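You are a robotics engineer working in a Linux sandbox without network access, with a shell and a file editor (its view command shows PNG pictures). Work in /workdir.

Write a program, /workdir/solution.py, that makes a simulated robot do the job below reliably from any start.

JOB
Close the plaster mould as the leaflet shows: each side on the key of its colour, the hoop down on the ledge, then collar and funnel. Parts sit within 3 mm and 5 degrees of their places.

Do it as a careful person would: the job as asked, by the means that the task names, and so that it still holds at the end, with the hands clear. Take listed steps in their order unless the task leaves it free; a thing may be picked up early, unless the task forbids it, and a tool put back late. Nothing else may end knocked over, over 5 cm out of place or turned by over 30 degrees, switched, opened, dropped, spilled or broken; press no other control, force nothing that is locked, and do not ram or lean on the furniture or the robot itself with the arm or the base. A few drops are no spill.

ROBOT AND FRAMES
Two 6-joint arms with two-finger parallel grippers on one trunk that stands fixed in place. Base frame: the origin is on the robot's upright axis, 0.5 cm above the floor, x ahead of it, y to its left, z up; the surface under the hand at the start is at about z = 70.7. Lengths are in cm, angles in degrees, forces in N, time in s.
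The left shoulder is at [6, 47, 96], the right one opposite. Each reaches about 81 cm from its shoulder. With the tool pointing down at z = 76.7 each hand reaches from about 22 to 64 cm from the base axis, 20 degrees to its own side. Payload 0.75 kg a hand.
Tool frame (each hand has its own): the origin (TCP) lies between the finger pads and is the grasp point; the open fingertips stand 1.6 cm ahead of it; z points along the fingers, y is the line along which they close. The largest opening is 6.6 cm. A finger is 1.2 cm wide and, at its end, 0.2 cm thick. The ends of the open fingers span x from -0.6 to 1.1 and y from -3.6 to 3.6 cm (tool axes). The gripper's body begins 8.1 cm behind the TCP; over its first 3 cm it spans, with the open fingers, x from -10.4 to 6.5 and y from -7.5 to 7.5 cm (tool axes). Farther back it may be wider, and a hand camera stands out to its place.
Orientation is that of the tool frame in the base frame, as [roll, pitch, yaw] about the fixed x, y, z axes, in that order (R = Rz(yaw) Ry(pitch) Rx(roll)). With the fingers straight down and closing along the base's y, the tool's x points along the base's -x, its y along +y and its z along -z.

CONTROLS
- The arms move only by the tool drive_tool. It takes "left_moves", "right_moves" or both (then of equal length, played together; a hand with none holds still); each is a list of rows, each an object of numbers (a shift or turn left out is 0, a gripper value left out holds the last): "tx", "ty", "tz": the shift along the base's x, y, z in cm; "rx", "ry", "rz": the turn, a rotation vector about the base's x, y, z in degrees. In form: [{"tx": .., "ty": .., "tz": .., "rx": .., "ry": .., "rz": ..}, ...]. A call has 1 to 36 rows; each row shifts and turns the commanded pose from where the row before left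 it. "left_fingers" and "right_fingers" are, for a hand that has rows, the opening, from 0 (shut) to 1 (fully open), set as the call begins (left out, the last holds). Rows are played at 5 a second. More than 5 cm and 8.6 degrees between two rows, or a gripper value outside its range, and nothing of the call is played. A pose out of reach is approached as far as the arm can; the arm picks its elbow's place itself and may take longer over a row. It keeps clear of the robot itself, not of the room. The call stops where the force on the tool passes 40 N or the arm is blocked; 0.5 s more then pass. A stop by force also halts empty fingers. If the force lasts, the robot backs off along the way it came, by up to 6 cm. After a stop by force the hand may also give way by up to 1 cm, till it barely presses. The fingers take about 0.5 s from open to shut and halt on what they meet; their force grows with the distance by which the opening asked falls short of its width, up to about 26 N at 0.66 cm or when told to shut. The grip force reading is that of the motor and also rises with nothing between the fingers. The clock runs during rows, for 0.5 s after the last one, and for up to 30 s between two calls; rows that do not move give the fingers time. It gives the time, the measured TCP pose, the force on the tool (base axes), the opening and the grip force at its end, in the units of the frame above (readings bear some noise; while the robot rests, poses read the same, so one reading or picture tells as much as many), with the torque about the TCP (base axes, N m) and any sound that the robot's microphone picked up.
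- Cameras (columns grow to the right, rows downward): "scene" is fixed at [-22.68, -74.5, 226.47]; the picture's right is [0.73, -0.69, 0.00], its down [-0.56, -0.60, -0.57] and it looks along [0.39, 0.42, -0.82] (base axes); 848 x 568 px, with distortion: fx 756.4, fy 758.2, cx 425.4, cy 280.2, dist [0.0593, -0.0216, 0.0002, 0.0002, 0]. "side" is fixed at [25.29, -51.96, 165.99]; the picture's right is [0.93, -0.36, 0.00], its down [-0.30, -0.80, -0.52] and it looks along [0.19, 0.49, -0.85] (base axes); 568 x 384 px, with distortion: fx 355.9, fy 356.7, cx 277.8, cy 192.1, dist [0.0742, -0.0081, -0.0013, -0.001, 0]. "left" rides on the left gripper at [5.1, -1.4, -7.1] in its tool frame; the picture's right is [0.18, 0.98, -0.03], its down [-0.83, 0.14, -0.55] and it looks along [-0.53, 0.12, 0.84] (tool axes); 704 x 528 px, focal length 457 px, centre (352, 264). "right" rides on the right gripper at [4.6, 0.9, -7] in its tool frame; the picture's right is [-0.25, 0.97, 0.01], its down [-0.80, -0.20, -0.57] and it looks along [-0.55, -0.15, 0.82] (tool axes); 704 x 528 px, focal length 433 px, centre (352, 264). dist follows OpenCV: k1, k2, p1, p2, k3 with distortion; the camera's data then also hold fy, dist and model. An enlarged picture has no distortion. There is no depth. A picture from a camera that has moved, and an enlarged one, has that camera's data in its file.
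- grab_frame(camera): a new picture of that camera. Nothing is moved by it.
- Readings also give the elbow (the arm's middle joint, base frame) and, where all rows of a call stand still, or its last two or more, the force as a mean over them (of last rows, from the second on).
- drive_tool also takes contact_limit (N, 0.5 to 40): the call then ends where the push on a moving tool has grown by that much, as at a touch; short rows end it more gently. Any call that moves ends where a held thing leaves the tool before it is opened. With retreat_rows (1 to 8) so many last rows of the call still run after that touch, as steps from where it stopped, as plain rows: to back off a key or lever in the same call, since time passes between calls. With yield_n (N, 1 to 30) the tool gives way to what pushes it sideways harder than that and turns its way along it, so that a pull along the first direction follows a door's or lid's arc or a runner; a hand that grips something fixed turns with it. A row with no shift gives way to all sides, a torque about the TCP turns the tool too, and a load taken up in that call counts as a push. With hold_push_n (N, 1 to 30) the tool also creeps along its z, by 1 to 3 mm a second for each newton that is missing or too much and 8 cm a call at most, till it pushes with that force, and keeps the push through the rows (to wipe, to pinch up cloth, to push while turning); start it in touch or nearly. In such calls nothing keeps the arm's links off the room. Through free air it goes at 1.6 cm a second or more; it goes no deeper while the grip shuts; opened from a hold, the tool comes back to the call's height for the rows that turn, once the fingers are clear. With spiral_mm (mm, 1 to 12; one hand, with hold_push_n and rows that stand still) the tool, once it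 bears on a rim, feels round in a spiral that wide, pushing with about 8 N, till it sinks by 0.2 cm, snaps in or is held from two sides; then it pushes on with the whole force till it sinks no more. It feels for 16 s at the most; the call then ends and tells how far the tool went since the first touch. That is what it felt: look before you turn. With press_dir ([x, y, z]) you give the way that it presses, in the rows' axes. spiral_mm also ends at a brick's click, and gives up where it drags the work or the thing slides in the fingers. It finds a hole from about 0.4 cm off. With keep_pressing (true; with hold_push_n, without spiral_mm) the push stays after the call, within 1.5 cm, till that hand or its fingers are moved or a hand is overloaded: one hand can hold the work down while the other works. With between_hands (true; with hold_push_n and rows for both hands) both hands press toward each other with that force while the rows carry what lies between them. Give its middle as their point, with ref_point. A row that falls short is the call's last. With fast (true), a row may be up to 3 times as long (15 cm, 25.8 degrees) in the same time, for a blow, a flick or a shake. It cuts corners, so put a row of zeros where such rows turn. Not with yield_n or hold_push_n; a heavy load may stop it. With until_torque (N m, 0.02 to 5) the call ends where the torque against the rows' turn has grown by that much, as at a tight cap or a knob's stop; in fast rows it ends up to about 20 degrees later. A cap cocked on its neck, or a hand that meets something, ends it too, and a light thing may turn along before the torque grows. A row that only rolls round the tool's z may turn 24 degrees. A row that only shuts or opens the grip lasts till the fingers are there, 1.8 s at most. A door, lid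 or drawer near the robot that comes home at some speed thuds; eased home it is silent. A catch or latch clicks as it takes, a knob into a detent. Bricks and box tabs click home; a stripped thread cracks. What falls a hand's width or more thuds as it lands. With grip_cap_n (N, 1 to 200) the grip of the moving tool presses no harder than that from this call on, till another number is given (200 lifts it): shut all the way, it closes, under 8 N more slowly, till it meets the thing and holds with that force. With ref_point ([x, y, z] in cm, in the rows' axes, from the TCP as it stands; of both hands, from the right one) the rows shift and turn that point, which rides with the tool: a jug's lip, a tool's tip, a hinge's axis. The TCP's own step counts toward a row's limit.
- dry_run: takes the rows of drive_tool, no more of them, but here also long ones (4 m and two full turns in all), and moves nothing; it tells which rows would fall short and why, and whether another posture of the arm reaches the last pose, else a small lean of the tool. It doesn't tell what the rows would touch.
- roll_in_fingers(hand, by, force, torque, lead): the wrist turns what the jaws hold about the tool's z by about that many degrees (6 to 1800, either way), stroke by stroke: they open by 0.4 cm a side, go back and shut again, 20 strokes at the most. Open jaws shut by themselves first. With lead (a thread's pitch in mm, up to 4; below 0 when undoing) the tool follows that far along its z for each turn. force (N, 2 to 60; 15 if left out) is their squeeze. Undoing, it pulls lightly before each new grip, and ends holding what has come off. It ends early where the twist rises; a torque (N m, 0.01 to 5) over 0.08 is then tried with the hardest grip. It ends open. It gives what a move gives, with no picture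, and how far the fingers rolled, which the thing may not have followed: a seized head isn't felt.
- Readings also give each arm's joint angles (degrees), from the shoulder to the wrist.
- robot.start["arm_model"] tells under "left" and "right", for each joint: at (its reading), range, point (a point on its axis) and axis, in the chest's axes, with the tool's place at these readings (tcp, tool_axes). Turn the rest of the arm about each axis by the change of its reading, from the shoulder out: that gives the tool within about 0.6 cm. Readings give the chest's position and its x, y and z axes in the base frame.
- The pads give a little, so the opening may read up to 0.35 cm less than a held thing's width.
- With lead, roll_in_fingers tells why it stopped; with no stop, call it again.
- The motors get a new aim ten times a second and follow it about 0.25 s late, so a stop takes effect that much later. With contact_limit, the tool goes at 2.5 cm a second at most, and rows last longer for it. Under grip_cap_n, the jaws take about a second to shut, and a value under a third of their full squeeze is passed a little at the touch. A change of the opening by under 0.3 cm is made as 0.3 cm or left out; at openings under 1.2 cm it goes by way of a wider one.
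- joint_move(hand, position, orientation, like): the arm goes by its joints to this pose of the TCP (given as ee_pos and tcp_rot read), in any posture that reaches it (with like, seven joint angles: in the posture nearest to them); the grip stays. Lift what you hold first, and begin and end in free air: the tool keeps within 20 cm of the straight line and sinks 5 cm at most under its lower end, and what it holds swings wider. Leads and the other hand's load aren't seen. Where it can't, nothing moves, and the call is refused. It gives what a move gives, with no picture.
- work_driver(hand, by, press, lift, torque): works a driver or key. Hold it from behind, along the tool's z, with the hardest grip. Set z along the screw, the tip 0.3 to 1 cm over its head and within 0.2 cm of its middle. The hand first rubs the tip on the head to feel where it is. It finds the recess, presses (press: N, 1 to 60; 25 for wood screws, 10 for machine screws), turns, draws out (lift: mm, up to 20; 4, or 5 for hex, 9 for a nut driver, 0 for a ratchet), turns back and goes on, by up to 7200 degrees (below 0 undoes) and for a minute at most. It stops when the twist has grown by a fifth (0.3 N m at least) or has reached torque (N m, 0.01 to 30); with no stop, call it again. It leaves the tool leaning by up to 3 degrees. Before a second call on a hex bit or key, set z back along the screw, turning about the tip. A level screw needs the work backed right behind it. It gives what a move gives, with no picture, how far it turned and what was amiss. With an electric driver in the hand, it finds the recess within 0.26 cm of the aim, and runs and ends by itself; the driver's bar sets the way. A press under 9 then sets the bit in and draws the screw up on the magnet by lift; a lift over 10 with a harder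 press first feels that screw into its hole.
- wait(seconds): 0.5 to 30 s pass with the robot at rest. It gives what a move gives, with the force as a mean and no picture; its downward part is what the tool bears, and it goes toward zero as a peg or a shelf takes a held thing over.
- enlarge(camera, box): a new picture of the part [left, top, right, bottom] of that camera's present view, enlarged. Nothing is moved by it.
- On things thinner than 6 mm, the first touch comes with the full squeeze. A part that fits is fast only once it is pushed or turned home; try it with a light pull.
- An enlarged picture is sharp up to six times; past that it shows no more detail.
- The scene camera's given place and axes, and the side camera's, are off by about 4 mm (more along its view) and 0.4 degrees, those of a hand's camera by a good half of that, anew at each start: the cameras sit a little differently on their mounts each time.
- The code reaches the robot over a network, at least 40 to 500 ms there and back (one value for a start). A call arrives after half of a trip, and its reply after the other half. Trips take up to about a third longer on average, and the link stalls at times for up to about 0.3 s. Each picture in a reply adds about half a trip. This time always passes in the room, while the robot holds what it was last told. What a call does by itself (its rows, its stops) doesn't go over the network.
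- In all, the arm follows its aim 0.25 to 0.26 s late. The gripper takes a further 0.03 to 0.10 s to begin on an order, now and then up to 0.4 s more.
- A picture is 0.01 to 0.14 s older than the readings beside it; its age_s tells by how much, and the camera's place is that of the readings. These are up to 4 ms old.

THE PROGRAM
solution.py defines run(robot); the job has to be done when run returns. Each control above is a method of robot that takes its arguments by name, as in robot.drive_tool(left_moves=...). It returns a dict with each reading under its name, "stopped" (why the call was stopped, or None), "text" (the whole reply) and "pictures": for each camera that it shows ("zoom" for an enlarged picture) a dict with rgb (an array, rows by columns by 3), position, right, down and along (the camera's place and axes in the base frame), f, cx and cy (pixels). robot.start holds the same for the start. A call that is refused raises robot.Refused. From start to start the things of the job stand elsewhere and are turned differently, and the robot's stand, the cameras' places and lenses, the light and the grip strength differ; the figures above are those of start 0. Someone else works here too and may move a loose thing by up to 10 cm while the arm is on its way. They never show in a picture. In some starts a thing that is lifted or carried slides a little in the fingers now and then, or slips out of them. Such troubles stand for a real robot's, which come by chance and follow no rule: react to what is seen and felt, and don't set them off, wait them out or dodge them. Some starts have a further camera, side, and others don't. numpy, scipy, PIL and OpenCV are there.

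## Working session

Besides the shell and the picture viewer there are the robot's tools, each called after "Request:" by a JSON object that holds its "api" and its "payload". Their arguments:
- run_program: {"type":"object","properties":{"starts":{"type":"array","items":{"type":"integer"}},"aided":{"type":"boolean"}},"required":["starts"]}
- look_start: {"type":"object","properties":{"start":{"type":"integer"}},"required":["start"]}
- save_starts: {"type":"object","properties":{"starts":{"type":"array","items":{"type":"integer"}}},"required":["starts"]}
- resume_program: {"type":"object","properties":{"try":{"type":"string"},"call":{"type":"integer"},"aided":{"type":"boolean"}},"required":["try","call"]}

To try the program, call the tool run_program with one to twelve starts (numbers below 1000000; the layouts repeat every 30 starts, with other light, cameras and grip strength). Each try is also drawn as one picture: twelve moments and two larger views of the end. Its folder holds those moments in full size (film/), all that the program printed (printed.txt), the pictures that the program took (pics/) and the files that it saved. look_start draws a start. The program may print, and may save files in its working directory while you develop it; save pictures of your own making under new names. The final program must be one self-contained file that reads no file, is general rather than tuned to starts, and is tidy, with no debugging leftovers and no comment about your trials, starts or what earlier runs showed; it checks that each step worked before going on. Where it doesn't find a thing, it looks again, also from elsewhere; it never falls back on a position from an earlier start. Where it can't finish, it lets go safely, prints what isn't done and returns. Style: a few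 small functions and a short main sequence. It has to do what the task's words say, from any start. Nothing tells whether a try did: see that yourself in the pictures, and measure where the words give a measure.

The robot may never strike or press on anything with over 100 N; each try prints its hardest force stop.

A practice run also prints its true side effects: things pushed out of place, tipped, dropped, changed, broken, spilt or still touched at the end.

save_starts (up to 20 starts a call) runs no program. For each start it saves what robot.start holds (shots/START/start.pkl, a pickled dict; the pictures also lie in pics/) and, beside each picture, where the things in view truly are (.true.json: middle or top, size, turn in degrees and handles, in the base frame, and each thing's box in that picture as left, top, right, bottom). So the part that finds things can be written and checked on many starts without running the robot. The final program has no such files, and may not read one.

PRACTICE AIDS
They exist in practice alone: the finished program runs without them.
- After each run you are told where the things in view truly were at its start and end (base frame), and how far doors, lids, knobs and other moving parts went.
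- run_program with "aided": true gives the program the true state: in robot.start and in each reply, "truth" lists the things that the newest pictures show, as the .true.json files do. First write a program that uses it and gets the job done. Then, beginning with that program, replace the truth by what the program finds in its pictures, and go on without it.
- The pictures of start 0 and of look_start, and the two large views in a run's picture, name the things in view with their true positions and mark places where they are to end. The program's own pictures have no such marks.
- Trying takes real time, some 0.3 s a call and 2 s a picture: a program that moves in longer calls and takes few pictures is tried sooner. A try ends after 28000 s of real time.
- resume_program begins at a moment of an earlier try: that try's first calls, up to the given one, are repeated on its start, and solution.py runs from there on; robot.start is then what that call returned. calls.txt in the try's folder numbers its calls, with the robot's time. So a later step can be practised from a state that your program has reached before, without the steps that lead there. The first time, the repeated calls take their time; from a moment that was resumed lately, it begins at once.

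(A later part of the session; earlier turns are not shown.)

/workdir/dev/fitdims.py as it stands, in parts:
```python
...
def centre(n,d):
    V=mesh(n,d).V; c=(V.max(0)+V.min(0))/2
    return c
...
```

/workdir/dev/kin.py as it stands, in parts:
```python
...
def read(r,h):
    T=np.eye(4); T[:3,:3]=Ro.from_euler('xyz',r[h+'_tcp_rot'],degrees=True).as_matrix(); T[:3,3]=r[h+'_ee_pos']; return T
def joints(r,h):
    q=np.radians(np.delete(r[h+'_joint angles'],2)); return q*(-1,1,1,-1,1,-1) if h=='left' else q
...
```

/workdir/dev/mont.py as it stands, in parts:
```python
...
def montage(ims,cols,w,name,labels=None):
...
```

```bash
cd /workdir && cat solution.py && cat dev/dims.json && cat dev/handmodel.py && cat dev/mont.py && cat survey.py
```

```text
import sys,pickle,time; sys.path.insert(0,'/workdir/dev')
from kin import *
import itertools
def proj(p,X):
    R=np.array([p['right'],p['down'],p['along']]); q=(np.array(X)-p['position'])@R.T
    return q[:,:2]/q[:,2:]*p['f']+(p['cx'],p['cy'])
def unit(v): return v/np.linalg.norm(v)
def gaze(h,point,wrist,toward,ahead):
    z=unit(point-wrist); y=unit(np.cross(z,toward)); R=np.c_[np.cross(y,z),y,z]@Ro.from_euler('y',ahead,degrees=True).as_matrix()
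    T=np.eye(4); T[:3,:3]=R; T[:3,3]=wrist+L3*R[:,2]; return T
def run(robot):
    t0=time.time()
    s=robot.start; A={h:Arm(robot,h) for h in SH}; log=[]; truth={t['name']:t for t in s['truth']}
    for k in range(4):
        if k: f=np.array(truth['mould foot']['centre'])
        for h,a in A.items():
            g=1 if h=='left' else -1
            if k==0: T=gaze(h,np.array([48,g*21,73.]),np.array([37,g*30,133.]),(0,g,0),22)
            if k==1: T=gaze(h,f+(-5,g*24,0),np.array([f[0]-14,f[1]*.5+g*32,129.]),(-.3,g,0),22)
            if k==2: T=gaze(h,f+(-5,g*16,0),np.array([f[0]-14,f[1]*.5+g*27,131.]),(0,-g,0),22)
            if k==3: T=gaze(h,f+(0,0,4),np.array([f[0]-25,f[1]*.5+g*33,118.]),(0,0,-1),14)
            q=ik(h,T)
            if k==0:
                robot.joint_move(hand=h,position=list(T[:3,3]),orientation=list(Ro.from_matrix(T[:3,:3]).as_euler('xyz',degrees=True))); a.q=q
            r=a.go(q)
        P={}
        for c,p in s['pictures'].items():
            H,W=p['rgb'].shape[:2]; box=[0,0,W,H]
            if c not in A:
                uv=proj(p,np.array(list(itertools.product((-25,18),(-50,50),(-3,8))))+(f if k else (53,0,73)))
                box=[int(x) for x in np.r_[np.maximum(uv.min(0),0),np.minimum(uv.max(0),(W,H))]]
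            rr=robot.enlarge(camera=c,box=box); P[c]=rr['pictures']['zoom']; truth.update({t['name']:t for t in rr['truth']})
        r['cmd']={h:a.q for h,a in A.items()}; log.append((r,P,dict(truth)))
    pickle.dump(log,open('survey.pkl','wb'))
{"s_r0": 2.8463651282984324, "s_r1": 3.1248764442824144, "s_r2": 3.3471241588516434, "s_r3": 3.439143530436722, "s_r4": 3.47351442218773, "s_r5": 3.491885963192681, "s_R0": 6.0541697358912305, "s_R1": 6.054542442537833, "s_zl": 3.320022728674174, "s_R2": 5.4887166895578785, "s_R3": 5.488829781743491, "s_zc": 7.477759324821493, "s_R4": 5.299503865899263, "s_H": 8.047912279966072, "s_half": 44.48727999267512, "s_zn": 0.830646643038578, "s_w": 6.568112207401547, "s_rn": 4.300020534224307, "s_ti": 3.4922522858697183, "s_to": 5.05, "a_red": -22.471102285346888, "a_blue": -7.487344318189689, "a_green": 7.447099607135301, "a_black": 22.558719419480322, "f_R": 6.999199760725846, "f_c": 0.0027711034888587773, "f_H": 2.346350671339377, "f_b0": 2.732723223938305, "f_b1": 2.6635489282948455, "f_bH": 2.9807029733225816, "k_r0": 4.646822520689707, "k_r1": 6.666018609368754, "k_w0": 0.5390379685191564, "k_w1": 0.7784594501195145, "k_t0": 4.86595130474508, "k_t1": 6.506233569305655, "k_v0": 0.38585164282895457, "k_v1": 0.5178757678031651, "k_H": 3.190237833394554, "h_r": 5.570514720874132, "h_r0": 5.654430248744213, "h_R": 6.043406066244114, "h_H": 1.6729678706809623, "e_r": 8.292265047806646, "e_w": 0.641375931880037, "e_z0": 0.07214063945349951, "e_z1": 1.5733536054163115, "c_R": 5.303513470302571, "c_H": 2.5245970576725116, "c_z": 0.6244253380630561, "c_r": 2.435934438306166, "c_rc": 2.592655759887211, "c_zc": 2.2684464825330566, "n_R": 4.54519568203158, "n_r": 4.231985618452859, "n_H": 5.490397062007202, "n_z1": 4.006531565600242, "n_zi":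 4.29999913835732, "n_R2": 3.111937781314656, "n_z2": 1.3189191036088246, "n_R3": 2.9594348504811223, "n_z3": 1.3537947583828227, "n_Rs": 2.265817298366066, "n_rs": 2.0619648217006166, "n_ri": 2.55, "n_z4": 1.7, "n_z5": 1.0651107303094867}import sys,pickle
sys.path.insert(0,'/workdir/dev')
from geo import *; from kin import *
from scipy.optimize import least_squares
np.set_printoptions(suppress=True,linewidth=170,precision=2)
inv=np.linalg.inv
def diff(A,B): return np.r_[A[:3,3]-B[:3,3],Ro.from_matrix(A[:3,:3]@B[:3,:3].T).as_rotvec(degrees=True)]
for run in('006_start0','006_start8'):
  out=pickle.load(open(f'runs/{run}/handfit.pkl','rb'))
  for h in SH:
    O=[o for o in out if o[0]==h and o[6]>.3]
    for tag,mask in(('tool only',np.r_[np.zeros(6),np.ones(6),np.zeros(6)]),('joints+tool',np.r_[np.ones(12),np.zeros(6)]),('base+tool',np.r_[np.zeros(6),np.ones(12)]),('all',np.ones(18))):
        def res(x):
            x=x*mask; R=[]
            for _,qc,qj,Tr,C0,C,s in O:
                q=ik(h,Tr); Bs=pose((50,0,85))@pose(x[12:15],np.radians(x[15:]))@pose((-50,0,-85))
                R.append(diff(C@inv(C0)@Tr,Bs@fk(h,q+np.radians(x[:6]))@pose(x[6:9],np.radians(x[9:12]))))
            return np.array(R)
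        x=least_squares(lambda x:np.r_[(res(x)/(.05,.05,.05,.2,.2,.2)).ravel(),x/2],np.zeros(18)).x
        print(run,h,tag,'rms',res(x).std(0),'max',np.abs(res(x)).max(0), x[mask>0] if tag in('tool only','joints+tool') else '')
    # command model
    st=pickle.load(open(f'shots/{run[9:]}/start.pkl','rb')); T0=fk(h,joints(st,h))
    O=[o for o in out if o[0]==h]
    for p in [(0,0,.5)]:
      for i,(_,qc,qj,Tr,C0,C,s) in enumerate(O):
        T=fk(h,qc); T[:3,3]+=p; T[:3,:3]=T[:3,:3]@T0[:3,:3].T@np.diag([-1,1,-1])
        if run[-1]=='8' and h=='right' and i<36: print(np.degrees(qc).round(1),np.degrees(ik(h,T)-qj),diff(Tr,T))
import numpy as np, cv2
def montage(ims,cols,w,name,labels=None):
    h=max(int(w*i.shape[0]/i.shape[1]) for i in ims)
    rows=(len(ims)+cols-1)//cols
    M=np.zeros((rows*h,cols*w,3),np.uint8)
    for k,i in enumerate(ims):
        j=cv2.resize(i,(w,int(w*i.shape[0]/i.shape[1])),interpolation=cv2.INTER_AREA)
        if labels: cv2.putText(j,str(labels[k]),(3,14),0,0.5,(255,255,0),1,cv2.LINE_AA)
        M[k//cols*h:k//cols*h+j.shape[0],k%cols*w:k%cols*w+w]=j
    cv2.imwrite(name,M[...,::-1])
import json,glob,pickle,os,sys
import numpy as np
def things(s):
    th={}
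    for f in glob.glob(f'shots/{s}/pics/*.true.json'):
        for t in json.load(open(f))['things']:
            if 'size' in t or t['name'] not in th: th[t['name']]=t
    return th
if __name__=='__main__':
  for s in sorted(int(x) for x in os.listdir('shots')):
    th=things(s)
    st=pickle.load(open(f'shots/{s}/start.pkl','rb'))
    f=th.get('mould foot',{})
    out=f"{s:2d} foot {f.get('centre')} {f.get('size',[0])[0]} {f.get('yaw')} | "
    for n,t in sorted(th.items()):
        if n in('mould foot','grey project board'): continue
        nm=n.split('-')[0] if 'striped' in n else n.split()[-1]
        c=t.get('centre',t.get('top'))
        out+=f"{nm[:4]} {c[0]:.0f},{c[1]:.0f}"+(f" T{t['tilt']}" if t.get('tilt') else '')+('' if 'size' in t else '?')+'; '
    print(out)
```

View /workdir/start0/pics/000_scene.png

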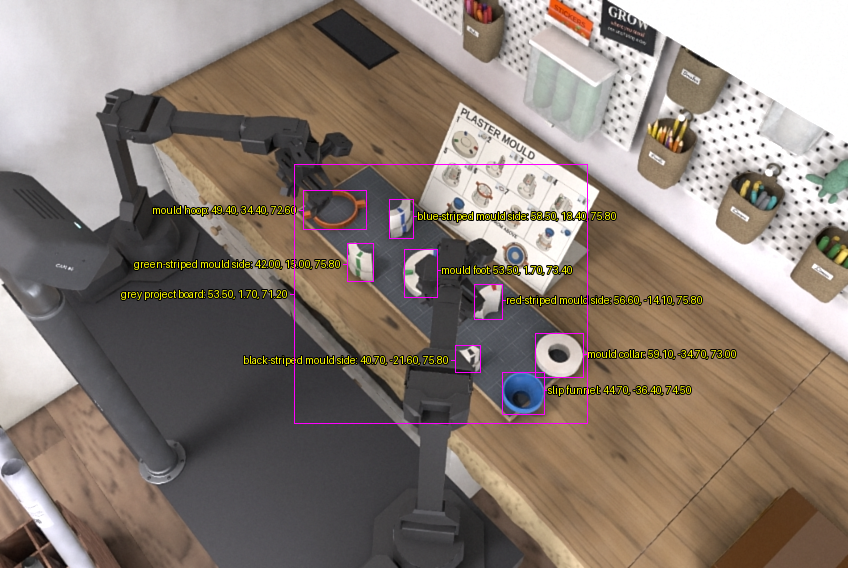

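```bash
cd /workdir && python survey.py | head -31 && python -c "
import sys,pickle; sys.path.insert(0,'dev')
from mont import *
ims=[];lab=[]
for s in (93,110,115):
    L=pickle.load(open(f'runs/010_start{s}/survey.pkl','rb'))
    for k in (1,):
        for c,p in L[k][1].items(): ims.append(p['rgb']); lab.append(f'{s} k{k} {c}'); print(c,p['rgb'].shape,p['f'],{k:v for k,v in p.items() if k!='rgb'})
montage(ims,4,500,'v/a.jpg',lab)
print(L[1][0].keys())
print(L[1][2])
"
```

```text
 0 foot [53.5, 1.7, 73.4] 13.9 -91.0 | blac 41,-22; blue 58,18; gree 42,15; coll 59,-35; hoop 49,34; red 57,-14; funn 45,-36; 
 1 foot [54.5, -5.7, 73.8] 15.3 -89.0 | blac 59,-23; blue 60,10; gree 34,13 T98; coll 62,-38; hoop 59,28; red 42,-16; funn 46,-31; 
 2 foot [60.8, 3.7, 73.8] 13.8 -97.0 | blac 57,-17; blue 47,8 T12; gree 48,18 T12; coll 64,-29; hoop 62,37; red 48,-14; funn 46,-29; 
 3 foot [58.6, 5.8, 74.6] 15.1 -93.0 | blac 53,17; blue 66,23; gree 57,-10; coll 62,-27; hoop 52,33; red 48,-6; funn 46,-19; 
 4 foot [50.6, -14.2, 73.6] 14.4 -95.0 | blac 55,7; blue 38,-33; gree 43,12; draw 46,-13?; coll 53,-38; hoop 58,24; red 38,-18; funn 37,-49; 
 5 foot [53.9, 0.7, 73.2] 15.0 -83.0 | blac 62,-16; blue 35,-2 T93; gree 46,-20; coll 62,-35; hoop 51,34; red 43,14; funn 46,-35; 
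 6 foot [55.8, 1.3, 73.6] 14.4 -94.0 | blac 60,14; blue 59,-14; gree 42,4 T14; coll 59,-26; hoop 58,29; red 44,-11; funn 45,-31; 
 7 foot [57.7, 19.0, 74.0] 14.3 -85.0 | blac 63,38; blue 64,9; gree 36,26 T98; draw 52,19?; coll 62,-6; hoop 41,37 T5; red 48,-10; funn 59,-24; 
 8 foot [54.5, -6.7, 74.0] 14.7 -94.0 | blac 57,8; blue 57,-25; gree 48,10; draw 49,-6?; coll 62,-38; hoop 58,28; red 41,-24; funn 42,-34; 
 9 foot [51.5, 2.4, 73.3] 14.9 -84.0 | blac 42,-11; blue 39,9; gree 53,19; coll 62,-29; hoop 41,34; red 42,-24; funn 44,-32; 
10 foot [46.6, 3.2, 74.2] 15.0 -85.0 | blac 38,15; blue 52,-11; gree 37,-13; leaf 72,10; coll 50,-21; hoop 38,34; red 51,16; funn 48,-34; 
11 foot [59.4, 13.6, 74.1] 13.7 -86.0 | blac 62,30; blue 54,2; gree 46,32; coll 65,-13; hoop 65,47; red 52,-16; funn 59,-29; 
12 foot [54.3, 10.6, 73.2] 13.9 -83.0 | blac 63,-2; blue 44,28; gree 50,-13; coll 61,-14; hoop 47,44; red 59,27; funn 57,-30 T16; 
13 foot [45.8, -4.2, 74.4] 13.8 -95.0 | blac 48,-19; blue 47,6; gree 34,-2; leaf 70,-5; coll 49,-30; hoop 50,26; red 36,-18; funn 35,-30; 
14 foot [50.2, 1.7, 73.7] 14.3 -89.0 | blac 59,-15; blue 33,8 T93; gree 43,17; leaf 75,-10; draw 45,2?; coll 57,-30; hoop 52,31; red 43,-12; funn 45,-28; 
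15 foot [61.4, -3.3, 73.7] 14.0 -84.0 | blac 55,-41; blue 66,10; gree 50,30; coll 69,-41 T16; hoop 62,31; red 51,-16; funn 54,-32; 
16 foot [61.5, 6.1, 74.2] 13.8 -83.0 | blac 67,-9; blue 66,20; gree 48,15; draw 56,6?; coll 63,-19; hoop 60,40; red 46,-12 T93; funn 60,-35; 
17 foot [55.0, 5.4, 73.9] 14.3 -91.0 | blac 47,21; blue 43,-11; gree 58,-9; coll 58,-22; hoop 53,44; red 60,23; funn 46,-37; 
18 foot [52.6, 4.3, 73.8] 14.1 -88.0 | blac 56,-10; blue 40,7; gree 44,22; leaf 75,-0; draw 47,5?; coll 60,-22; hoop 45,39; red 55,-31; funn 46,-39; 
19 foot [58.7, 3.7, 74.0] 13.9 -88.0 | blac 50,19; blue 41,0 T98; gree 52,-18; coll 64,-18; hoop 54,38; red 50,-11; funn 54,-31; 
20 foot [50.6, -2.0, 73.9] 14.1 -94.0 | blac 56,9; blue 40,-11; gree 73,21 T98; draw 46,67?; coll 55,-26; hoop 50,26; red 56,-16; funn 40,-41 T15; 
21 foot [58.0, 1.7, 73.1] 15.2 -96.0 | blac 50,17; blue 49,-13; gree 63,17; draw 53,3?; coll 62,-24; hoop 55,40 T6; red 44,-19; funn 45,-39 T58; 
22 foot [46.1, -2.8, 73.8] 13.9 -86.0 | blac 46,-16; blue 51,12; gree 36,-14; leaf 72,-6; coll 51,-33; hoop 41,30; red 38,7; funn 38,-41; 
23 foot [46.0, -3.6, 73.4] 14.6 -83.0 | blac 40,16; blue 52,-19; gree 34,0; leaf 70,3; draw 41,-4?; coll 52,-27; hoop 36,32; red 42,-22; funn 49,-45; 
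24 foot [49.5, 0.1, 74.7] 14.1 -91.0 | blac 52,-12; blue 39,3; gree 50,17; draw 40,1?; coll 54,-26; hoop 56,34; red 43,-20; funn 40,-36; 
25 foot [47.8, 2.4, 73.9] 13.8 -87.0 | blac 54,-42 T93; blue 41,14; gree 37,-9; leaf 73,-8; draw 37,2?; coll 52,-22; hoop 40,38; red 52,15; funn 33,-32 T58; 
26 foot [56.4, -9.1, 74.1] 14.1 -95.0 | blac 62,-22; blue 47,-19; gree 38,11 T98; coll 58,-34; hoop 57,28; red 61,4; funn 47,-44; 
27 foot [52.4, -1.4, 74.0] 13.7 -94.0 | blac 59,-17; blue 50,11; gree 38,6 T16; leaf 76,-7; coll 56,-29; hoop 48,28; red 39,-28; funn 49,-42; 
28 foot [60.0, -2.7, 73.2] 14.3 -95.0 | blac 62,-16; blue 68,15; gree 49,11; draw 55,-2?; coll 61,-38; hoop 65,35; red 50,-21; funn 48,-36; 
29 foot [55.7, -3.9, 74.8] 14.0 -89.0 | blac 37,-11 T93; blue 47,-25; gree 44,10; coll 61,-39; hoop 57,30; red 57,15; funn 47,-36; 
30 foot [53.5, 1.7, 73.4] 13.9 -91.0 | blac 41,-22; blue 58,18; gree 42,15; coll 59,-35; hoop 49,34; red 57,-14; funn 45,-36; 
scene (572, 848, 3) 955.0 {'position': array([ 16.28, -68.99, 176.31]), 'right': array([ 0.8988, -0.4384,  0.    ]), 'down': array([-0.3279, -0.6722, -0.6638]), 'along': array([ 0.291 ,  0.5966, -0.7479]), 'f': 955.0, 'cx': 348.4, 'cy': 243.5, 'age_s': 0.063}
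right (528, 704, 3) 383.8 {'position': array([ 42.66, -35.22, 116.22]), 'right': array([-0.8329,  0.5529, -0.0245]), 'down': array([0.4889, 0.7558, 0.4357]), 'along': array([ 0.2594,  0.3509, -0.8998]), 'f': 383.8, 'cx': 352.0, 'cy': 264.0, 'age_s': 0.049}
left (528, 704, 3) 469.1 {'position': array([ 42.94,  42.24, 117.09]), 'right': array([0.7871, 0.5934, 0.1684]), 'down': array([ 0.5061, -0.7773,  0.3736]), 'along': array([ 0.3525, -0.2088, -0.9122]), 'f': 469.1, 'cx': 352.0, 'cy': 264.0, 'age_s': 0.05}
side (383, 568, 3) 958.1 {'position': array([ -18.6 , -130.59,  212.75]), 'right': array([ 0.8867, -0.4623,  0.    ]), 'down': array([-0.3256, -0.6245, -0.7099]), 'along': array([ 0.3282,  0.6295, -0.7043]), 'f': 958.1, 'cx': 250.3, 'cy': 219.8, 'age_s': 0.037}
scene (572, 848, 3) 892.1 {'position': array([ -3.33,  59.41, 186.39]), 'right': array([-0.8272, -0.5619,  0.    ]), 'down': array([-0.4498,  0.6622, -0.5993]), 'along': array([ 0.3367, -0.4957, -0.8006]), 'f': 892.1, 'cx': 500.7, 'cy': 238.3, 'age_s': 0.119}
right (528, 704, 3) 475.0 {'position': array([ 35.2 , -40.21, 116.66]), 'right': array([-0.8192,  0.5619, -0.115 ]), 'down': array([0.447 , 0.7512, 0.4857]), 'along': array([ 0.3593,  0.3465, -0.8665]), 'f': 475.0, 'cx': 352.0, 'cy': 264.0, 'age_s': 0.116}
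left (528, 704, 3) 423.1 {'position': array([ 35.08,  37.48, 116.49]), 'right': array([0.8478, 0.4992, 0.1792]), 'down': array([ 0.3859, -0.8123,  0.4374]), 'along': array([ 0.364 , -0.3016, -0.8812]), 'f': 423.1, 'cx': 352.0, 'cy': 264.0, 'age_s': 0.11}
side (383, 568, 3) 601.4 {'position': array([ 57.85,  75.41, 186.39]), 'right': array([-0.9875,  0.1578,  0.    ]), 'down': array([ 0.1253,  0.7836, -0.6085]), 'along': array([-0.096 , -0.6009, -0.7936]), 'f': 601.4, 'cx': 262.3, 'cy': 150.1, 'age_s': 0.109}
scene (572, 848, 3) 666.8 {'position': array([ 55.68, -74.26, 151.35]), 'right': array([0.9378, 0.3471, 0.    ]), 'down': array([ 0.2655, -0.7173, -0.6442]), 'along': array([-0.2236,  0.6041, -0.7649]), 'f': 666.8, 'cx': 379.9, 'cy': 264.4, 'age_s': 0.037}
right (528, 704, 3) 393.3 {'position': array([ 32.04, -38.36, 116.88]), 'right': array([-0.8041,  0.5814, -0.1238]), 'down': array([0.4604, 0.741 , 0.4889]), 'along': array([ 0.376 ,  0.3362, -0.8635]), 'f': 393.3, 'cx': 352.0, 'cy': 264.0, 'age_s': 0.05}
left (528, 704, 3) 392.2 {'position': array([ 32.77,  39.89, 116.54]), 'right': array([0.8256, 0.5384, 0.169 ]), 'down': array([ 0.4168, -0.7837,  0.4606]), 'along': array([ 0.3805, -0.3098, -0.8714]), 'f': 392.2, 'cx': 352.0, 'cy': 264.0, 'age_s': 0.022}
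side (383, 568, 3) 591.1 {'position': array([ -0.22,  -1.06, 182.05]), 'right': array([ 0.0861, -0.9963,  0.    ]), 'down': array([-0.9328, -0.0806, -0.3513]), 'along': array([ 0.35  ,  0.0303, -0.9362]), 'f': 591.1, 'cx': 288.2, 'cy': 211.8, 'age_s': 0.032}
dict_keys(['stopped', 'text', 'time', 'left_ee_pos', 'left_tcp_rot', 'left_ft_force', 'left_torque', 'left_finger_gap', 'left_gripper_force', 'left_joint angles', 'left_elbow', 'right_ee_pos', 'right_tcp_rot', 'right_ft_force', 'right_torque', 'right_finger_gap', 'right_gripper_force', 'right_joint angles', 'right_elbow', "right joints allow a turn about the tool's z of", 'chest position', 'chest axes', 'truth', 'pictures', 'cmd'])
{'red-striped mould side': {'name': 'red-striped mould side', 'centre': [52.0, 14.9, 76.3], 'size': [3.9, 8.3, 7.9], 'yaw': 118.0, 'tilt': 0, 'foot_top_z': [72.3, 80.2]}, 'blue-striped mould side': {'name': 'blue-striped mould side', 'centre': [41.2, 13.8, 76.3], 'size': [3.9, 8.3, 7.9], 'yaw': 162.0, 'tilt': 0, 'foot_top_z': [72.3, 80.2]}, 'green-striped mould side': {'name': 'green-striped mould side', 'centre': [36.7, -8.8, 76.3], 'size': [3.9, 8.3, 7.9], 'yaw': -124.0, 'tilt': 0, 'foot_top_z': [72.3, 80.2]}, 'black-striped mould side': {'name': 'black-striped mould side', 'centre': [53.8, -41.7, 73.0], 'size': [3.9, 8.3, 7.9], 'yaw': -88.0, 'tilt': 93, 'foot_top_z': [70.8, 75.2]}, 'mould hoop': {'name': 'mould hoop', 'centre': [40.3, 37.8, 73.2], 'size': [11.9, 16.4, 1.7], 'yaw': -161.0, 'tilt': 0, 'foot_top_z': [72.3, 74.0]}, 'mould collar': {'name': 'mould collar', 'centre': [51.6, -21.7, 73.6], 'size': [10.4, 10.4, 2.5], 'yaw': -176.0, 'tilt': 0, 'foot_top_z': [72.3, 74.8]}, 'slip funnel': {'name': 'slip funnel', 'centre': [32.8, -32.3, 74.6], 'size': [8.9, 8.9, 5.4], 'yaw': -85.0,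 'tilt': 58, 'foot_top_z': [68.7, 80.5]}, 'mould foot': {'name': 'mould foot', 'centre': [47.8, 2.4, 73.9], 'size': [13.8, 13.8, 3.2], 'yaw': -87.0, 'tilt': 0, 'foot_top_z': [72.3, 75.5]}, 'grey project board': {'name': 'grey project board', 'centre': [47.8, 2.4, 71.8], 'size': [75.0, 24.4, 1.0], 'yaw': -87.0, 'tilt': 0, 'foot_top_z': [71.3, 72.3]}, 'middle desk unit top drawer': {'name': 'middle desk unit top drawer', 'centre': [37.2, 2.4, 60.4], 'handles': [[16.7, 1.4, 61.7]], 'moves': 'slides', 'axis': [-1.0, -0.05, 0.0], 'now': 5.5, 'shut_open': [0.0, 31.3]}, 'leaflet': {'name': 'leaflet', 'centre': [72.6, -7.6, 84.6], 'size': [42.0, 19.3, 26.5], 'yaw': -87.0, 'tilt': 0, 'foot_top_z': [71.3, 97.8]}}
```

View /workdir/v/a.jpg

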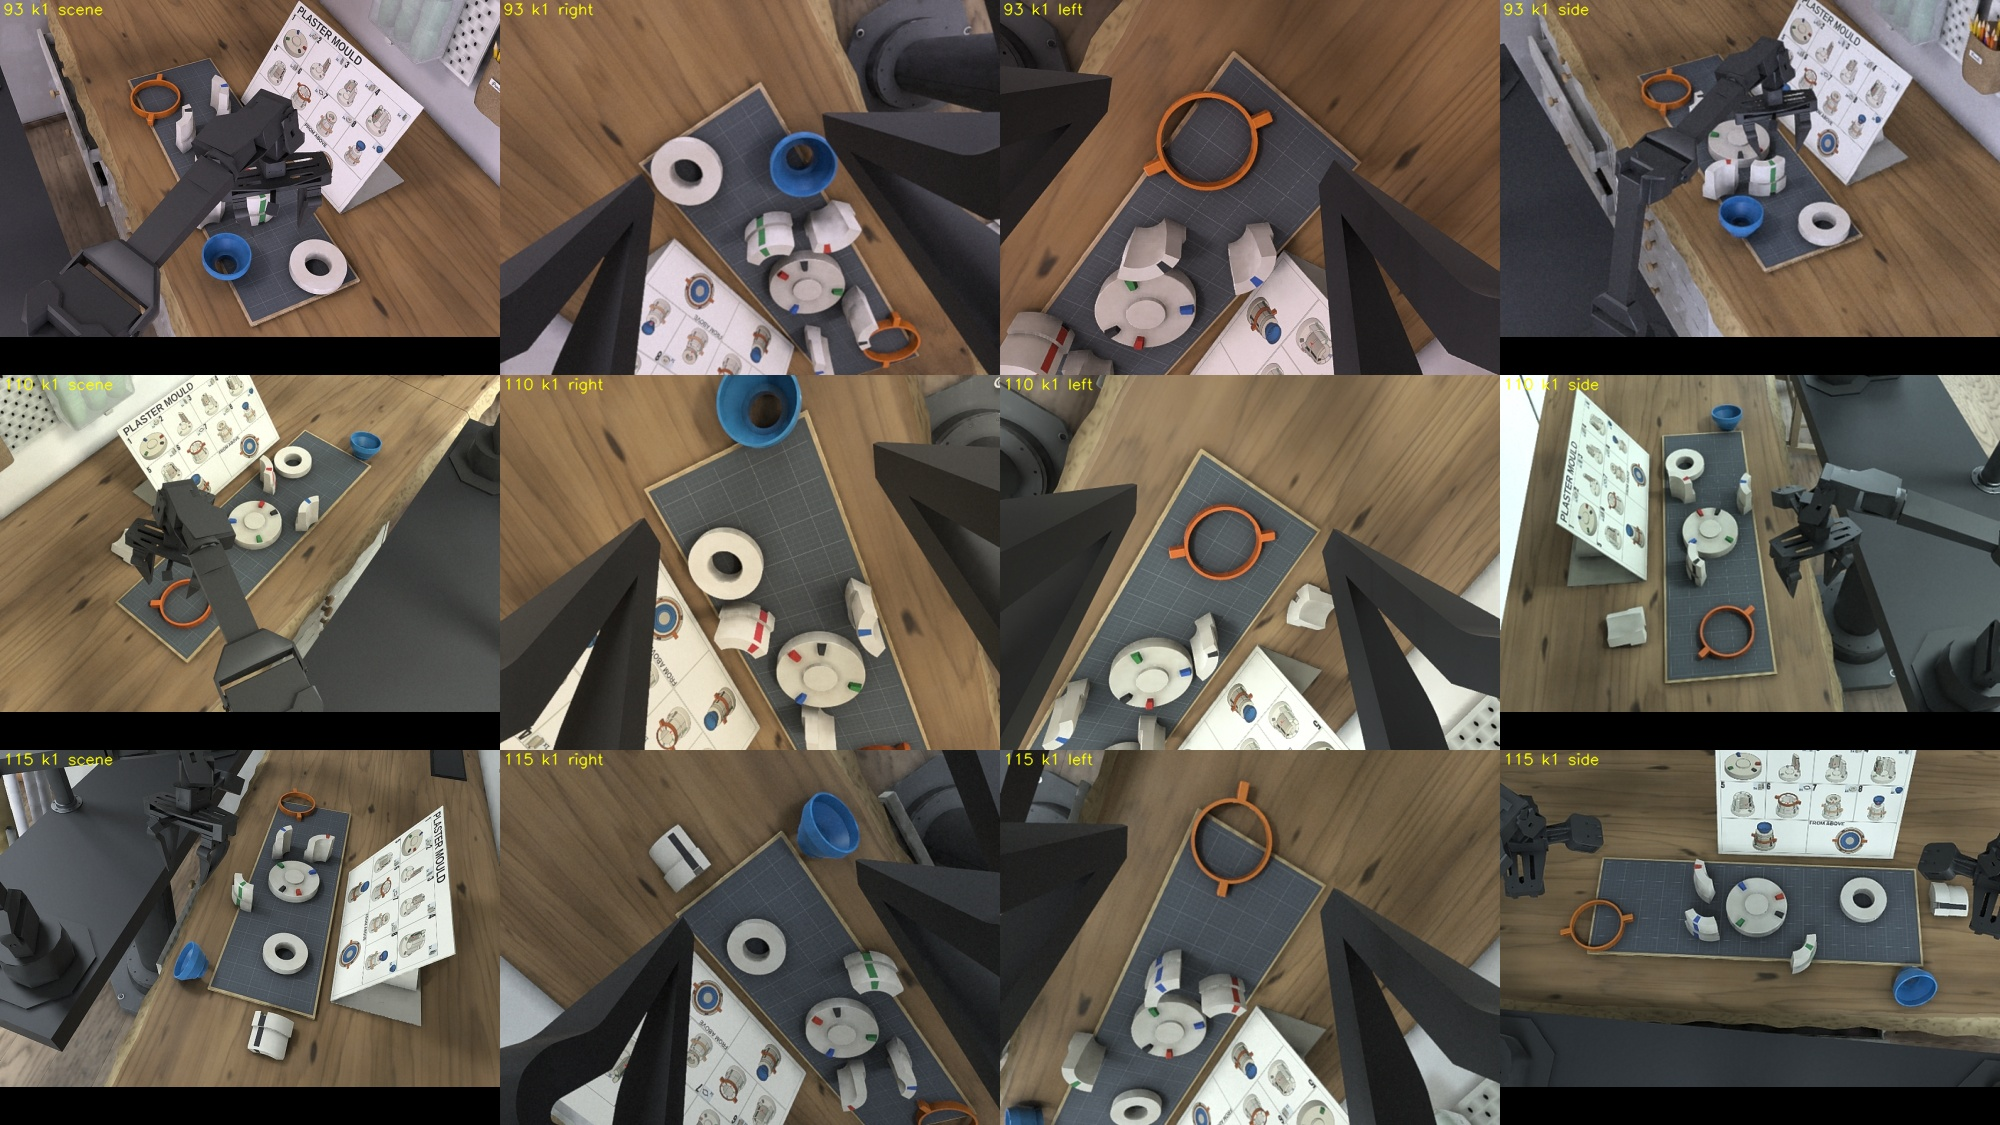

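```bash
mkdir -p /workdir/src && cd /workdir && cat > src/a_geometry.py <<'EOF'
"""Close the plaster mould: four sides on their keys, then hoop, collar and funnel.

Models of the parts are fitted to the pictures by one Kalman filter, which also learns how the
cameras and arms are off. Each part is then carried to its seat by a planned chain of grips,
steered in by sight and checked. Lengths are in cm and angles in radians.
"""
import itertools
from collections import namedtuple

import cv2
import numpy as np
from numpy.linalg import inv, norm
from scipy.spatial import ConvexHull
from scipy.spatial.transform import Rotation

DEG = np.pi / 180
X, Y, Z = range(3)
HANDS = ("left", "right")
OTHER = {"left": "right", "right": "left"}
SIGN = {"left": 1, "right": -1}
SIDES = ("red", "blue", "green", "black")
ORDER = SIDES + ("hoop", "collar", "funnel")


class Setback(Exception):
    """A step did not work out."""


# ---------------------------------------------------------------- poses

def unit(v):
    return v / np.maximum(norm(v, axis=-1, keepdims=True), 1e-12)


def pose(offset, turn=(0, 0, 0)):
    """4x4 poses from shifts and rotation vectors."""
    offset, turn = np.broadcast_arrays(np.array(offset, float), np.array(turn, float))
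    T = np.tile(np.eye(4), offset.shape[:-1] + (1, 1))
    T[..., :3, :3] = Rotation.from_rotvec(turn.reshape(-1, 3).copy()).as_matrix().reshape(T[..., :3, :3].shape)
    T[..., :3, 3] = offset
    return T


def shift(x=0.0, y=0.0, z=0.0):
    T = np.eye(4)
    T[:3, 3] = x, y, z
    return T


def rot(axis, angle):
    i, j = (axis + 1) % 3, (axis + 2) % 3
    T = np.tile(np.eye(4), np.shape(angle) + (1, 1))
    T[..., i, i] = T[..., j, j] = np.cos(angle)
    T[..., j, i], T[..., i, j] = np.sin(angle), -np.sin(angle)
    return T


def apply(T, points):
    """Points (n, 3) carried by each of the poses T."""
    return points @ np.swapaxes(T[..., :3, :3], -1, -2) + T[..., None, :3, 3]


def at(T, point):
    return T[..., :3, :3] @ point + T[..., :3, 3]


def local(T, points):
    """Points of the base frame, seen from the single pose T."""
    return (points - T[:3, 3]) @ T[:3, :3]


def nudge(twist, centre):
    """The motion that shifts by twist[:3] and turns by twist[3:] about a centre."""
    return pose(twist[..., :3] + centre, twist[..., 3:]) @ shift(*-centre)


def twist_between(A, B, centre):
    """The twist about a centre that carries pose A to pose B."""
    M = B @ inv(A)
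    return np.r_[at(M, centre) - centre, cv2.Rodrigues(M[:3, :3])[0].ravel()]


def box(xs, ys, zs):
    return np.array(list(itertools.product(xs, ys, zs)), float)


def thin(items, count):
    """At most count of the items, evenly picked."""
    return items[np.linspace(0, len(items) - 1, min(count, len(items))).astype(int)]


# ---------------------------------------------------------------- shapes

class Hull:
    """A convex body."""

    def __init__(self, corners):
        self.corners = corners
        planes = np.unique(ConvexHull(corners).equations.round(5), axis=0)
        self.normals, self.offsets = planes[:, :3], planes[:, 3]

    def distance(self, points):
        return (points @ self.normals.T + self.offsets).max(-1)

    def hides(self, points, eye, margin):
        """Which points the body, grown by a margin, hides from the eye."""
        height = points @ self.normals.T + self.offsets - margin
        rate = (eye - points) @ self.normals.T + 1e-9
        enter = np.where(rate < 0, -height / rate, 0).max(1)
        leave = np.where(rate > 0, -height / rate, 1).min(1)
        return enter < leave


COLOURS = ("plaster",) + SIDES + ("orange", "sky", "unknown")
BLOCK_FACES = ([3, 2, 1, 0], [4, 5, 6, 7], [0, 1, 5, 4], [1, 2, 6, 5], [2, 3, 7, 6], [3, 0, 4, 7])
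FULL_TURN = np.arange(0, 360, 6.0)


def block(bearing, bottom, top):
    """Corners of a radial block; each end is (inner r, outer r, inner half-width, outer half-width, z)."""
    corners = [p for r0, r1, w0, w1, z in (bottom, top)
               for p in ((r0, -w0, z), (r1, -w1, z), (r1, w1, z), (r0, w0, z))]
    return apply(rot(Z, bearing * DEG), np.array(corners))


class Shape:
    """A part at scale 1: an (r, z) profile swept about z, with blocks on it."""

    def __init__(self, colour, profile, bearings=FULL_TURN, paint=None, blocks=()):
        self.colour = COLOURS.index(colour)
        self.half_angle = None if bearings is FULL_TURN else bearings[-1] * DEG
        self.blocks = [Hull(corners) for corners, _ in blocks]
        self.tabulate(np.array(profile))
        corners, faces, colours = self.mesh(profile, bearings, paint or {}, blocks)
        normals = unit(np.array([np.cross(corners[f], np.roll(corners[f], -1, 0)).sum(0) for f in faces]))
        self.centre = (corners.min(0) + corners.max(0)) / 2
        self.radius = norm(corners - self.centre, axis=1).max()
        self.sample_edges(corners, faces, normals, colours)
        known = np.flatnonzero(colours != COLOURS.index("unknown"))
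        self.spots = np.array([corners[faces[i]].mean(0) for i in known])
        self.spot_normals, self.spot_colours = normals[known], colours[known]
        self.skin = self.edges[np.unique((self.edges / 1.2).round(), axis=0, return_index=True)[1]]
        self.aspects = {}

    def mesh(self, profile, bearings, paint, blocks):
        n, m = len(bearings), len(profile)
        corners = [(r * np.cos(a), r * np.sin(a), z) for a in bearings * DEG for r, z in profile]
        faces, colours = [], []
        for i, k in itertools.product(range(n - bool(self.half_angle)), range(m)):
            ahead, above = (i + 1) % n, (k + 1) % m
            faces.append([i * m + k, ahead * m + k, ahead * m + above, i * m + above])
            colours.append(paint.get((i, k)))
        if self.half_angle:
            faces += [list(range(m)), list(range(n * m - 1, (n - 1) * m - 1, -1))]
            colours += [None, None]
        for points, colour in blocks:
            faces += [[len(corners) + i for i in face] for face in BLOCK_FACES]
            colours += [colour] * 6
            corners += list(points)
        return np.array(corners), faces, np.array([COLOURS.index(c) if c else self.colour for c in colours])

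    def sample_edges(self, corners, faces, normals, colours):
        owner = {ends: i for i, face in enumerate(faces) for ends in zip(face, face[1:] + face[:1])}
        samples = []
        for (a, b), face in owner.items():
            length = norm(corners[a] - corners[b])
            if a < b and length > 0.12 and "unknown" not in (COLOURS[colours[face]], COLOURS[colours[owner[b, a]]]):
                count = max(1, round(length / 0.4))
                samples += [(a, b, face, owner[b, a], (k + 0.5) / count) for k in range(count)]
        samples = np.array(samples)
        a, b, left, right = samples[:, :4].T.astype(int)
        self.edges = corners[a] + (corners[b] - corners[a]) * samples[:, 4:]
        self.tangents = unit(corners[b] - corners[a])
        self.flanks = np.stack([normals[left], normals[right]])
        self.sharp = (self.flanks.prod(0).sum(1) < 0.8) | (colours[left] != colours[right])

    def tabulate(self, profile):
        """Signed distances to the profile, on a grid of 0.02 cm."""
        profile[profile[:, 0] < 0.02, 0] = -1
        inside = np.zeros((1000, 1000), np.uint8)
        cv2.fillPoly(inside, [np.round((profile + (0, 6)) * 50 * 16).astype(np.int32)], 1, shift=4)
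        self.table = (cv2.distanceTransform(1 - inside, cv2.DIST_L2, 5)
                      - cv2.distanceTransform(inside, cv2.DIST_L2, 5)) / 50

    def distance(self, points):
        x, y, z = np.moveaxis(points, -1, 0)
        d = self.table[np.clip((z + 6) * 50 + 0.5, 0, 999).astype(int),
                       np.minimum(np.hypot(x, y) * 50 + 0.5, 999).astype(int)]
        if self.half_angle:
            d = np.maximum(d, np.abs(y) * np.cos(self.half_angle) - x * np.sin(self.half_angle))
        for hull in self.blocks:
            d = np.minimum(d, hull.distance(points))
        return d

    def hides(self, points, eye):
        """Which points the part hides from the eye."""
        rays = unit(eye - points)
        nearest = np.maximum(((self.centre - points) * rays).sum(1), 0)
        near = norm(points + rays * nearest[:, None] - self.centre, axis=1) < self.radius
        steps = np.maximum(nearest[near, None] - self.radius, 0.1) + np.arange(0, 2 * self.radius, 0.25)
        near[near] = self.distance(points[near, None] + rays[near, None] * steps[..., None]).min(1) < -0.03
        return near

    def aspect(self, eye):
        """Indices of the edge samples and of the surface spots that show from the eye."""
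        facing = ((eye - self.edges) * self.flanks).sum(2) > 0
        edges = np.flatnonzero((facing[0] != facing[1]) | (facing[0] & self.sharp))
        edges = edges[~self.hides(self.edges[edges] + 0.06 * unit(self.flanks[:, edges].sum(0)), eye)]
        spots = np.flatnonzero((unit(eye - self.spots) * self.spot_normals).sum(1) > 0.2)
        return edges, spots[~self.hides(self.spots[spots] + 0.06 * self.spot_normals[spots], eye)]

    def rough_aspect(self, eye):
        """The aspect from about that direction, remembered."""
        key = tuple((unit(eye - self.centre) * 6).round())
        if key not in self.aspects:
            self.aspects[key] = self.aspect(self.centre + 12 * np.array(key))
        return self.aspects[key]


SEAT_BEARING = {"red": 45, "blue": 135, "green": 225, "black": 315}
STRIPE_BEARING = {"red": -22.5, "blue": -7.5, "green": 7.5, "black": 22.5}
FOOT_TOP, KEY_HEIGHT, LEDGE, SIDE_HEIGHT = 2.346, 0.845, 3.32, 8.048
COLLAR_SPIGOT, COLLAR_HEIGHT, FUNNEL_SPOUT, FUNNEL_HEIGHT = 0.624, 2.525, 1.33, 5.49


def side_shape(name=None):
    """A side with the stripe of that colour, or a plain one."""
    profile = [(2.846, 0), (4.3, 0), (6.054, 0), (6.054, 0.83), (6.054, LEDGE), (5.489, LEDGE), (5.489, 7.478),
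               (5.3, SIDE_HEIGHT), (3.492, SIDE_HEIGHT), (3.474, 6.44), (3.439, 4.83), (3.347, 3.22), (3.125, 1.61)]
    if name is None:
        return Shape("plaster", profile, np.linspace(-44.49, 44.49, 16))
    middle = STRIPE_BEARING[name]
    before = round((middle + 45) / 6)
    bearings = np.r_[np.linspace(-44.49, middle - 6.57, before), middle, np.linspace(middle + 6.57, 44.49, 15 - before)]
    paint = {(i, k): name if k > 2 else "unknown" for i in (before - 1, before) for k in (1, 2, 3, 5, 7)}
    return Shape("plaster", profile, bearings, paint)


def make_shapes():
    keys = [(block(SEAT_BEARING[name] + STRIPE_BEARING[name], (4.647, 6.666, 0.539, 0.778, FOOT_TOP),
                   (4.866, 6.506, 0.386, 0.518, FOOT_TOP + KEY_HEIGHT)), name) for name in SIDES]
    ears = [(block(bearing, (5.95, 8.292, 0.641, 0.641, 0.072), (5.95, 8.292, 0.641, 0.641, 1.573)), "orange")
            for bearing in (0, 180)]
    shapes = {name: side_shape(name) for name in SIDES}
    shapes["side"] = side_shape()
    shapes["foot"] = Shape("plaster", [(0.01, 0), (7, 0), (7, FOOT_TOP), (2.733, FOOT_TOP), (2.664, 2.981),
                                       (0.01, 2.981)], blocks=keys)
    shapes["hoop"] = Shape("orange", [(5.654, 0), (6.043, 0), (6.043, 1.673), (5.571, 1.673)], blocks=ears)
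    shapes["collar"] = Shape("plaster", [(2.436, 0), (3.1, 0), (3.3, COLLAR_SPIGOT), (5.304, COLLAR_SPIGOT),
                                         (5.304, COLLAR_HEIGHT), (2.593, COLLAR_HEIGHT), (2.436, 2.268)])
    shapes["funnel"] = Shape("sky", [(2.062, 0), (2.266, 0), (2.266, FUNNEL_SPOUT), (3.1, FUNNEL_SPOUT), (4.545, 4.05),
                                     (4.545, FUNNEL_HEIGHT), (4.232, FUNNEL_HEIGHT), (4.232, 4.3), (2.55, 1.7),
                                     (2.062, 1.07)])
    return shapes


SHAPES = make_shapes()


# ---------------------------------------------------------------- the robot's body

UPPER_ARM, FOREARM, HAND_LENGTH, ELBOW_OFFSET = 30.59, 30.0, 19.98, 11.31 * DEG
FULL_GAP = 6.6
JOINT_LOW = np.array([-120, -95, 5, -150, 12, -170]) * DEG
JOINT_HIGH = np.array([120, 69, 170, 150, 122, 170]) * DEG
FINGER_SECTIONS = (  # z, x from, x to, y of the inner face, y of the back
    (1.6, -0.15, 0.87, 0.0, 0.2), (0.0, -0.8, 1.1, 0.1, 0.85), (-2.5, -1.75, 1.95, 0.35, 1.9),
    (-5.0, -2.7, 2.8, 0.6, 2.6), (-7.3, -2.7, 2.0, 0.7, 2.65))
FINGER = np.array([p for z, x0, x1, inner, back in FINGER_SECTIONS
                   for p in ((x0, inner, z), (x1, inner, z), (0.8 * x1, back, z), (0.8 * x0, back, z))])
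FINGERS = {side: Hull(FINGER * (1, side, 1)) for side in (1, -1)}
PALM = [Hull(box((-3.7, 1.9), (-7.5, 7.5), (-10, -7.3))), Hull(box((-2.7, 2.7), (-2.7, 2.7), (-22, -10))),
        Hull(box((-11.3, -2.7), (-2.6, 2.6), (-15, -9.5)))]
HAND_CAMERA = Hull(box((4.3, 6.5), (-2.2, 2.2), (-8.8, -6.8)))
UPPER_ARM_HULL = Hull(np.r_[box((-3, 3), (-4, 4), (0, 33)), box((9,), (-4, 4), (27, 33))])
FOREARM_HULL = Hull(box((-2.7, 2.7), (-3.2, 3.2), (-3, 32)))


def shoulder(hand):
    return np.array([6.0, 47.0 * SIGN[hand], 96.0])


def links(hand, q):
    """Poses of the upper arm, the forearm and the tool at the joint angles q."""
    q = np.moveaxis(q, -1, 0)
    upper = shift(*shoulder(hand)) @ rot(Z, q[0]) @ rot(Y, q[1])
    fore = upper @ shift(6, 0, 30) @ rot(Y, q[2])
    return upper, fore, fore @ shift(z=FOREARM) @ rot(Z, q[3]) @ rot(Y, q[4]) @ rot(Z, q[5]) @ shift(z=HAND_LENGTH)


def joints_for(hand, T):
    """Joint angles that bring the tool to the poses T; out of reach, the elbow comes out straight."""
    wrist = T[..., :3, 3] - HAND_LENGTH * T[..., :3, 2] - shoulder(hand)
    reach = norm(wrist, axis=-1)
    bend = np.arccos(np.clip((reach ** 2 - UPPER_ARM ** 2 - FOREARM ** 2) / (2 * UPPER_ARM * FOREARM), -1, 1))
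    waist = np.arctan2(wrist[..., 1], wrist[..., 0])
    lift = (np.arccos(wrist[..., 2] / reach) - ELBOW_OFFSET
            - np.arctan2(FOREARM * np.sin(bend), UPPER_ARM + FOREARM * np.cos(bend)))
    elbow = bend + ELBOW_OFFSET
    W = rot(Y, -lift - elbow) @ rot(Z, -waist) @ T
    return np.stack([waist, lift, elbow, np.arctan2(W[..., 1, 2], W[..., 0, 2]),
                     np.arccos(np.clip(W[..., 2, 2], -1, 1)), np.arctan2(W[..., 2, 1], -W[..., 2, 0])], -1)
EOF
cat > dev/build.sh <<'EOF'
#!/bin/bash
cd /workdir && python - <<'P'
import glob
open('dev/main.py','w').write('\n\n'.join(open(f).read() for f in sorted(glob.glob('src/*.py'))))
P
EOF
chmod +x dev/build.sh; dev/build.sh; cat > /tmp/t.py <<'EOF'
import sys,pickle,time,glob; sys.path.insert(0,'dev')
t=time.time()
from main import *
print(time.time()-t,{k:(len(s.edges),len(s.spots),len(s.skin)) for k,s in SHAPES.items()})
import kin
np.set_printoptions(suppress=True,precision=2,linewidth=200)
def proj(p,X):
    R=np.array([p['right'],p['down'],p['along']]); q=(np.array(X)-p['position'])@R.T
    return q[:,:2]/q[:,2:]*p['f']+(p['cx'],p['cy'])
for f in sorted(glob.glob('runs/010*/survey.pkl')):
    L=pickle.load(open(f,'rb')); tr=L[-1][2]
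    r=L[1][0]; 
    ft=tr['mould foot']; s=f[9:17]+' %.3f'%(ft['size'][0]/14)+str(tr['grey project board']['size'])
    if 'leaflet' in tr:
        lf=tr['leaflet']; d=np.array(lf['centre'])-ft['centre']; s+=str((rot(Z,-ft['yaw']*DEG)[:3,:3]@d))+str(lf['size'])+str(lf['yaw']-ft['yaw'])
    print(s)
    for c in ('left','scene'):
        out=[]
        for r,P,_ in L:
            im=P[c]['rgb'].reshape(-1,3)[::7]; m=im.min(1); k=m>=np.percentile(m,98.5); out.append(np.median(im[k],0).astype(int))
        print('   ',c,*out)
print(np.degrees(joints_for('left',kin.read(r,'left'))),np.degrees(kin.joints(r,'left')))
for j in pickle.load(open('shots/0/start.pkl','rb'))['arm_model']['right']['joints']: print(j)
EOF
python /tmp/t.py
```

```text
0.5651867389678955 {'red': (1073, 193, 148), 'blue': (1058, 193, 148), 'green': (1058, 193, 148), 'black': (1073, 193, 148), 'side': (1104, 197, 149), 'foot': (3512, 384, 331), 'hoop': (1064, 252, 116), 'collar': (2100, 420, 172), 'funnel': (2700, 600, 196)}
start102 0.993[75.8, 24.6, 1.0]
    left [237 235 234] [223 220 216] [227 224 221] [233 228 221]
    scene [239 233 221] [242 236 225] [243 237 228] [241 235 224]
start103 0.986[76.2, 24.8, 1.0][-1.72 24.24 10.6 ][42.0, 19.3, 26.5]-1.0
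    left [182 176 148] [201 195 163] [212 205 172] [208 202 175]
    scene [232 226 196] [233 227 197] [232 224 196] [228 221 191]
start105 1.000[75.4, 24.5, 1.0]
    left [239 243 227] [248 252 234] [248 252 236] [255 255 252]
    scene [255 248 213] [255 251 228] [255 251 229] [255 251 229]
start106 0.986[75.9, 24.7, 1.0]
    left [231 222 211] [220 212 200] [204 196 185] [208 203 192]
    scene [198 202 198] [216 222 220] [216 221 219] [217 222 221]
start110 1.007[75.3, 24.5, 1.0]
    left [255 255 252] [254 255 250] [247 253 241] [240 246 239]
    scene [255 255 238] [254 255 237] [254 255 237] [254 255 236]
start111 1.086[75.2, 24.4, 1.0]
    left [238 249 253] [225 236 239] [230 240 244] [249 255 255]
    scene [240 241 244] [242 243 246] [239 241 244] [243 244 247]
start115 0.986[75.0, 24.4, 1.0][11.28 24.24 10.7 ][42.0, 19.3, 26.5]0.0
    left [229 236 230] [241 248 241] [240 248 241] [249 255 251]
    scene [239 244 237] [239 244 237] [236 241 234] [239 244 237]
start117 0.979[75.2, 24.4, 1.0]
    left [219 219 212] [221 220 212] [197 196 186] [243 246 245]
    scene [198 196 190] [198 196 189] [197 195 189] [198 196 190]
start92/ 0.986[74.8, 24.3, 1.0]
    left [230 224 220] [241 234 229] [227 218 210] [237 234 234]
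    scene [213 201 184] [227 214 198] [228 215 199] [228 216 200]
start93/ 1.079[76.4, 24.8, 1.1]
    left [253 234 241] [226 207 212] [217 199 204] [241 230 237]
    scene [208 196 203] [237 225 236] [236 223 235] [237 225 236]
start94/ 1.029[78.2, 25.4, 1.1][ 1.59 25.44 10.5 ][42.0, 19.3, 26.5]0.0
    left [208 226 210] [194 210 196] [197 214 199] [245 255 255]
    scene [204 222 207] [215 234 218] [216 235 220] [214 234 218]
start97/ 1.021[74.0, 24.1, 1.0]
    left [214 190 185] [210 186 181] [241 214 207] [226 209 207]
    scene [200 183 184] [201 183 185] [200 183 184] [201 184 185]
[ -9.91 -13.56 121.02 -18.07  52.7   41.69] [ -9.9 -13.5 120.9 -18.1  52.7  41.8]Traceback (most recent call last):
  File "/tmp/t.py", line 23, in <module>
    for j in pickle.load(open('shots/0/start.pkl','rb'))['arm_model']['right']['joints']: print(j)
             ~~~~~~~~~~~~~~~~~~~~~~~~~~~~~~~~~~~~~~~~~~~~~~~~~~~~~~~~~~~~~~~~~^^^^^^^^^^
KeyError: 'joints'
```

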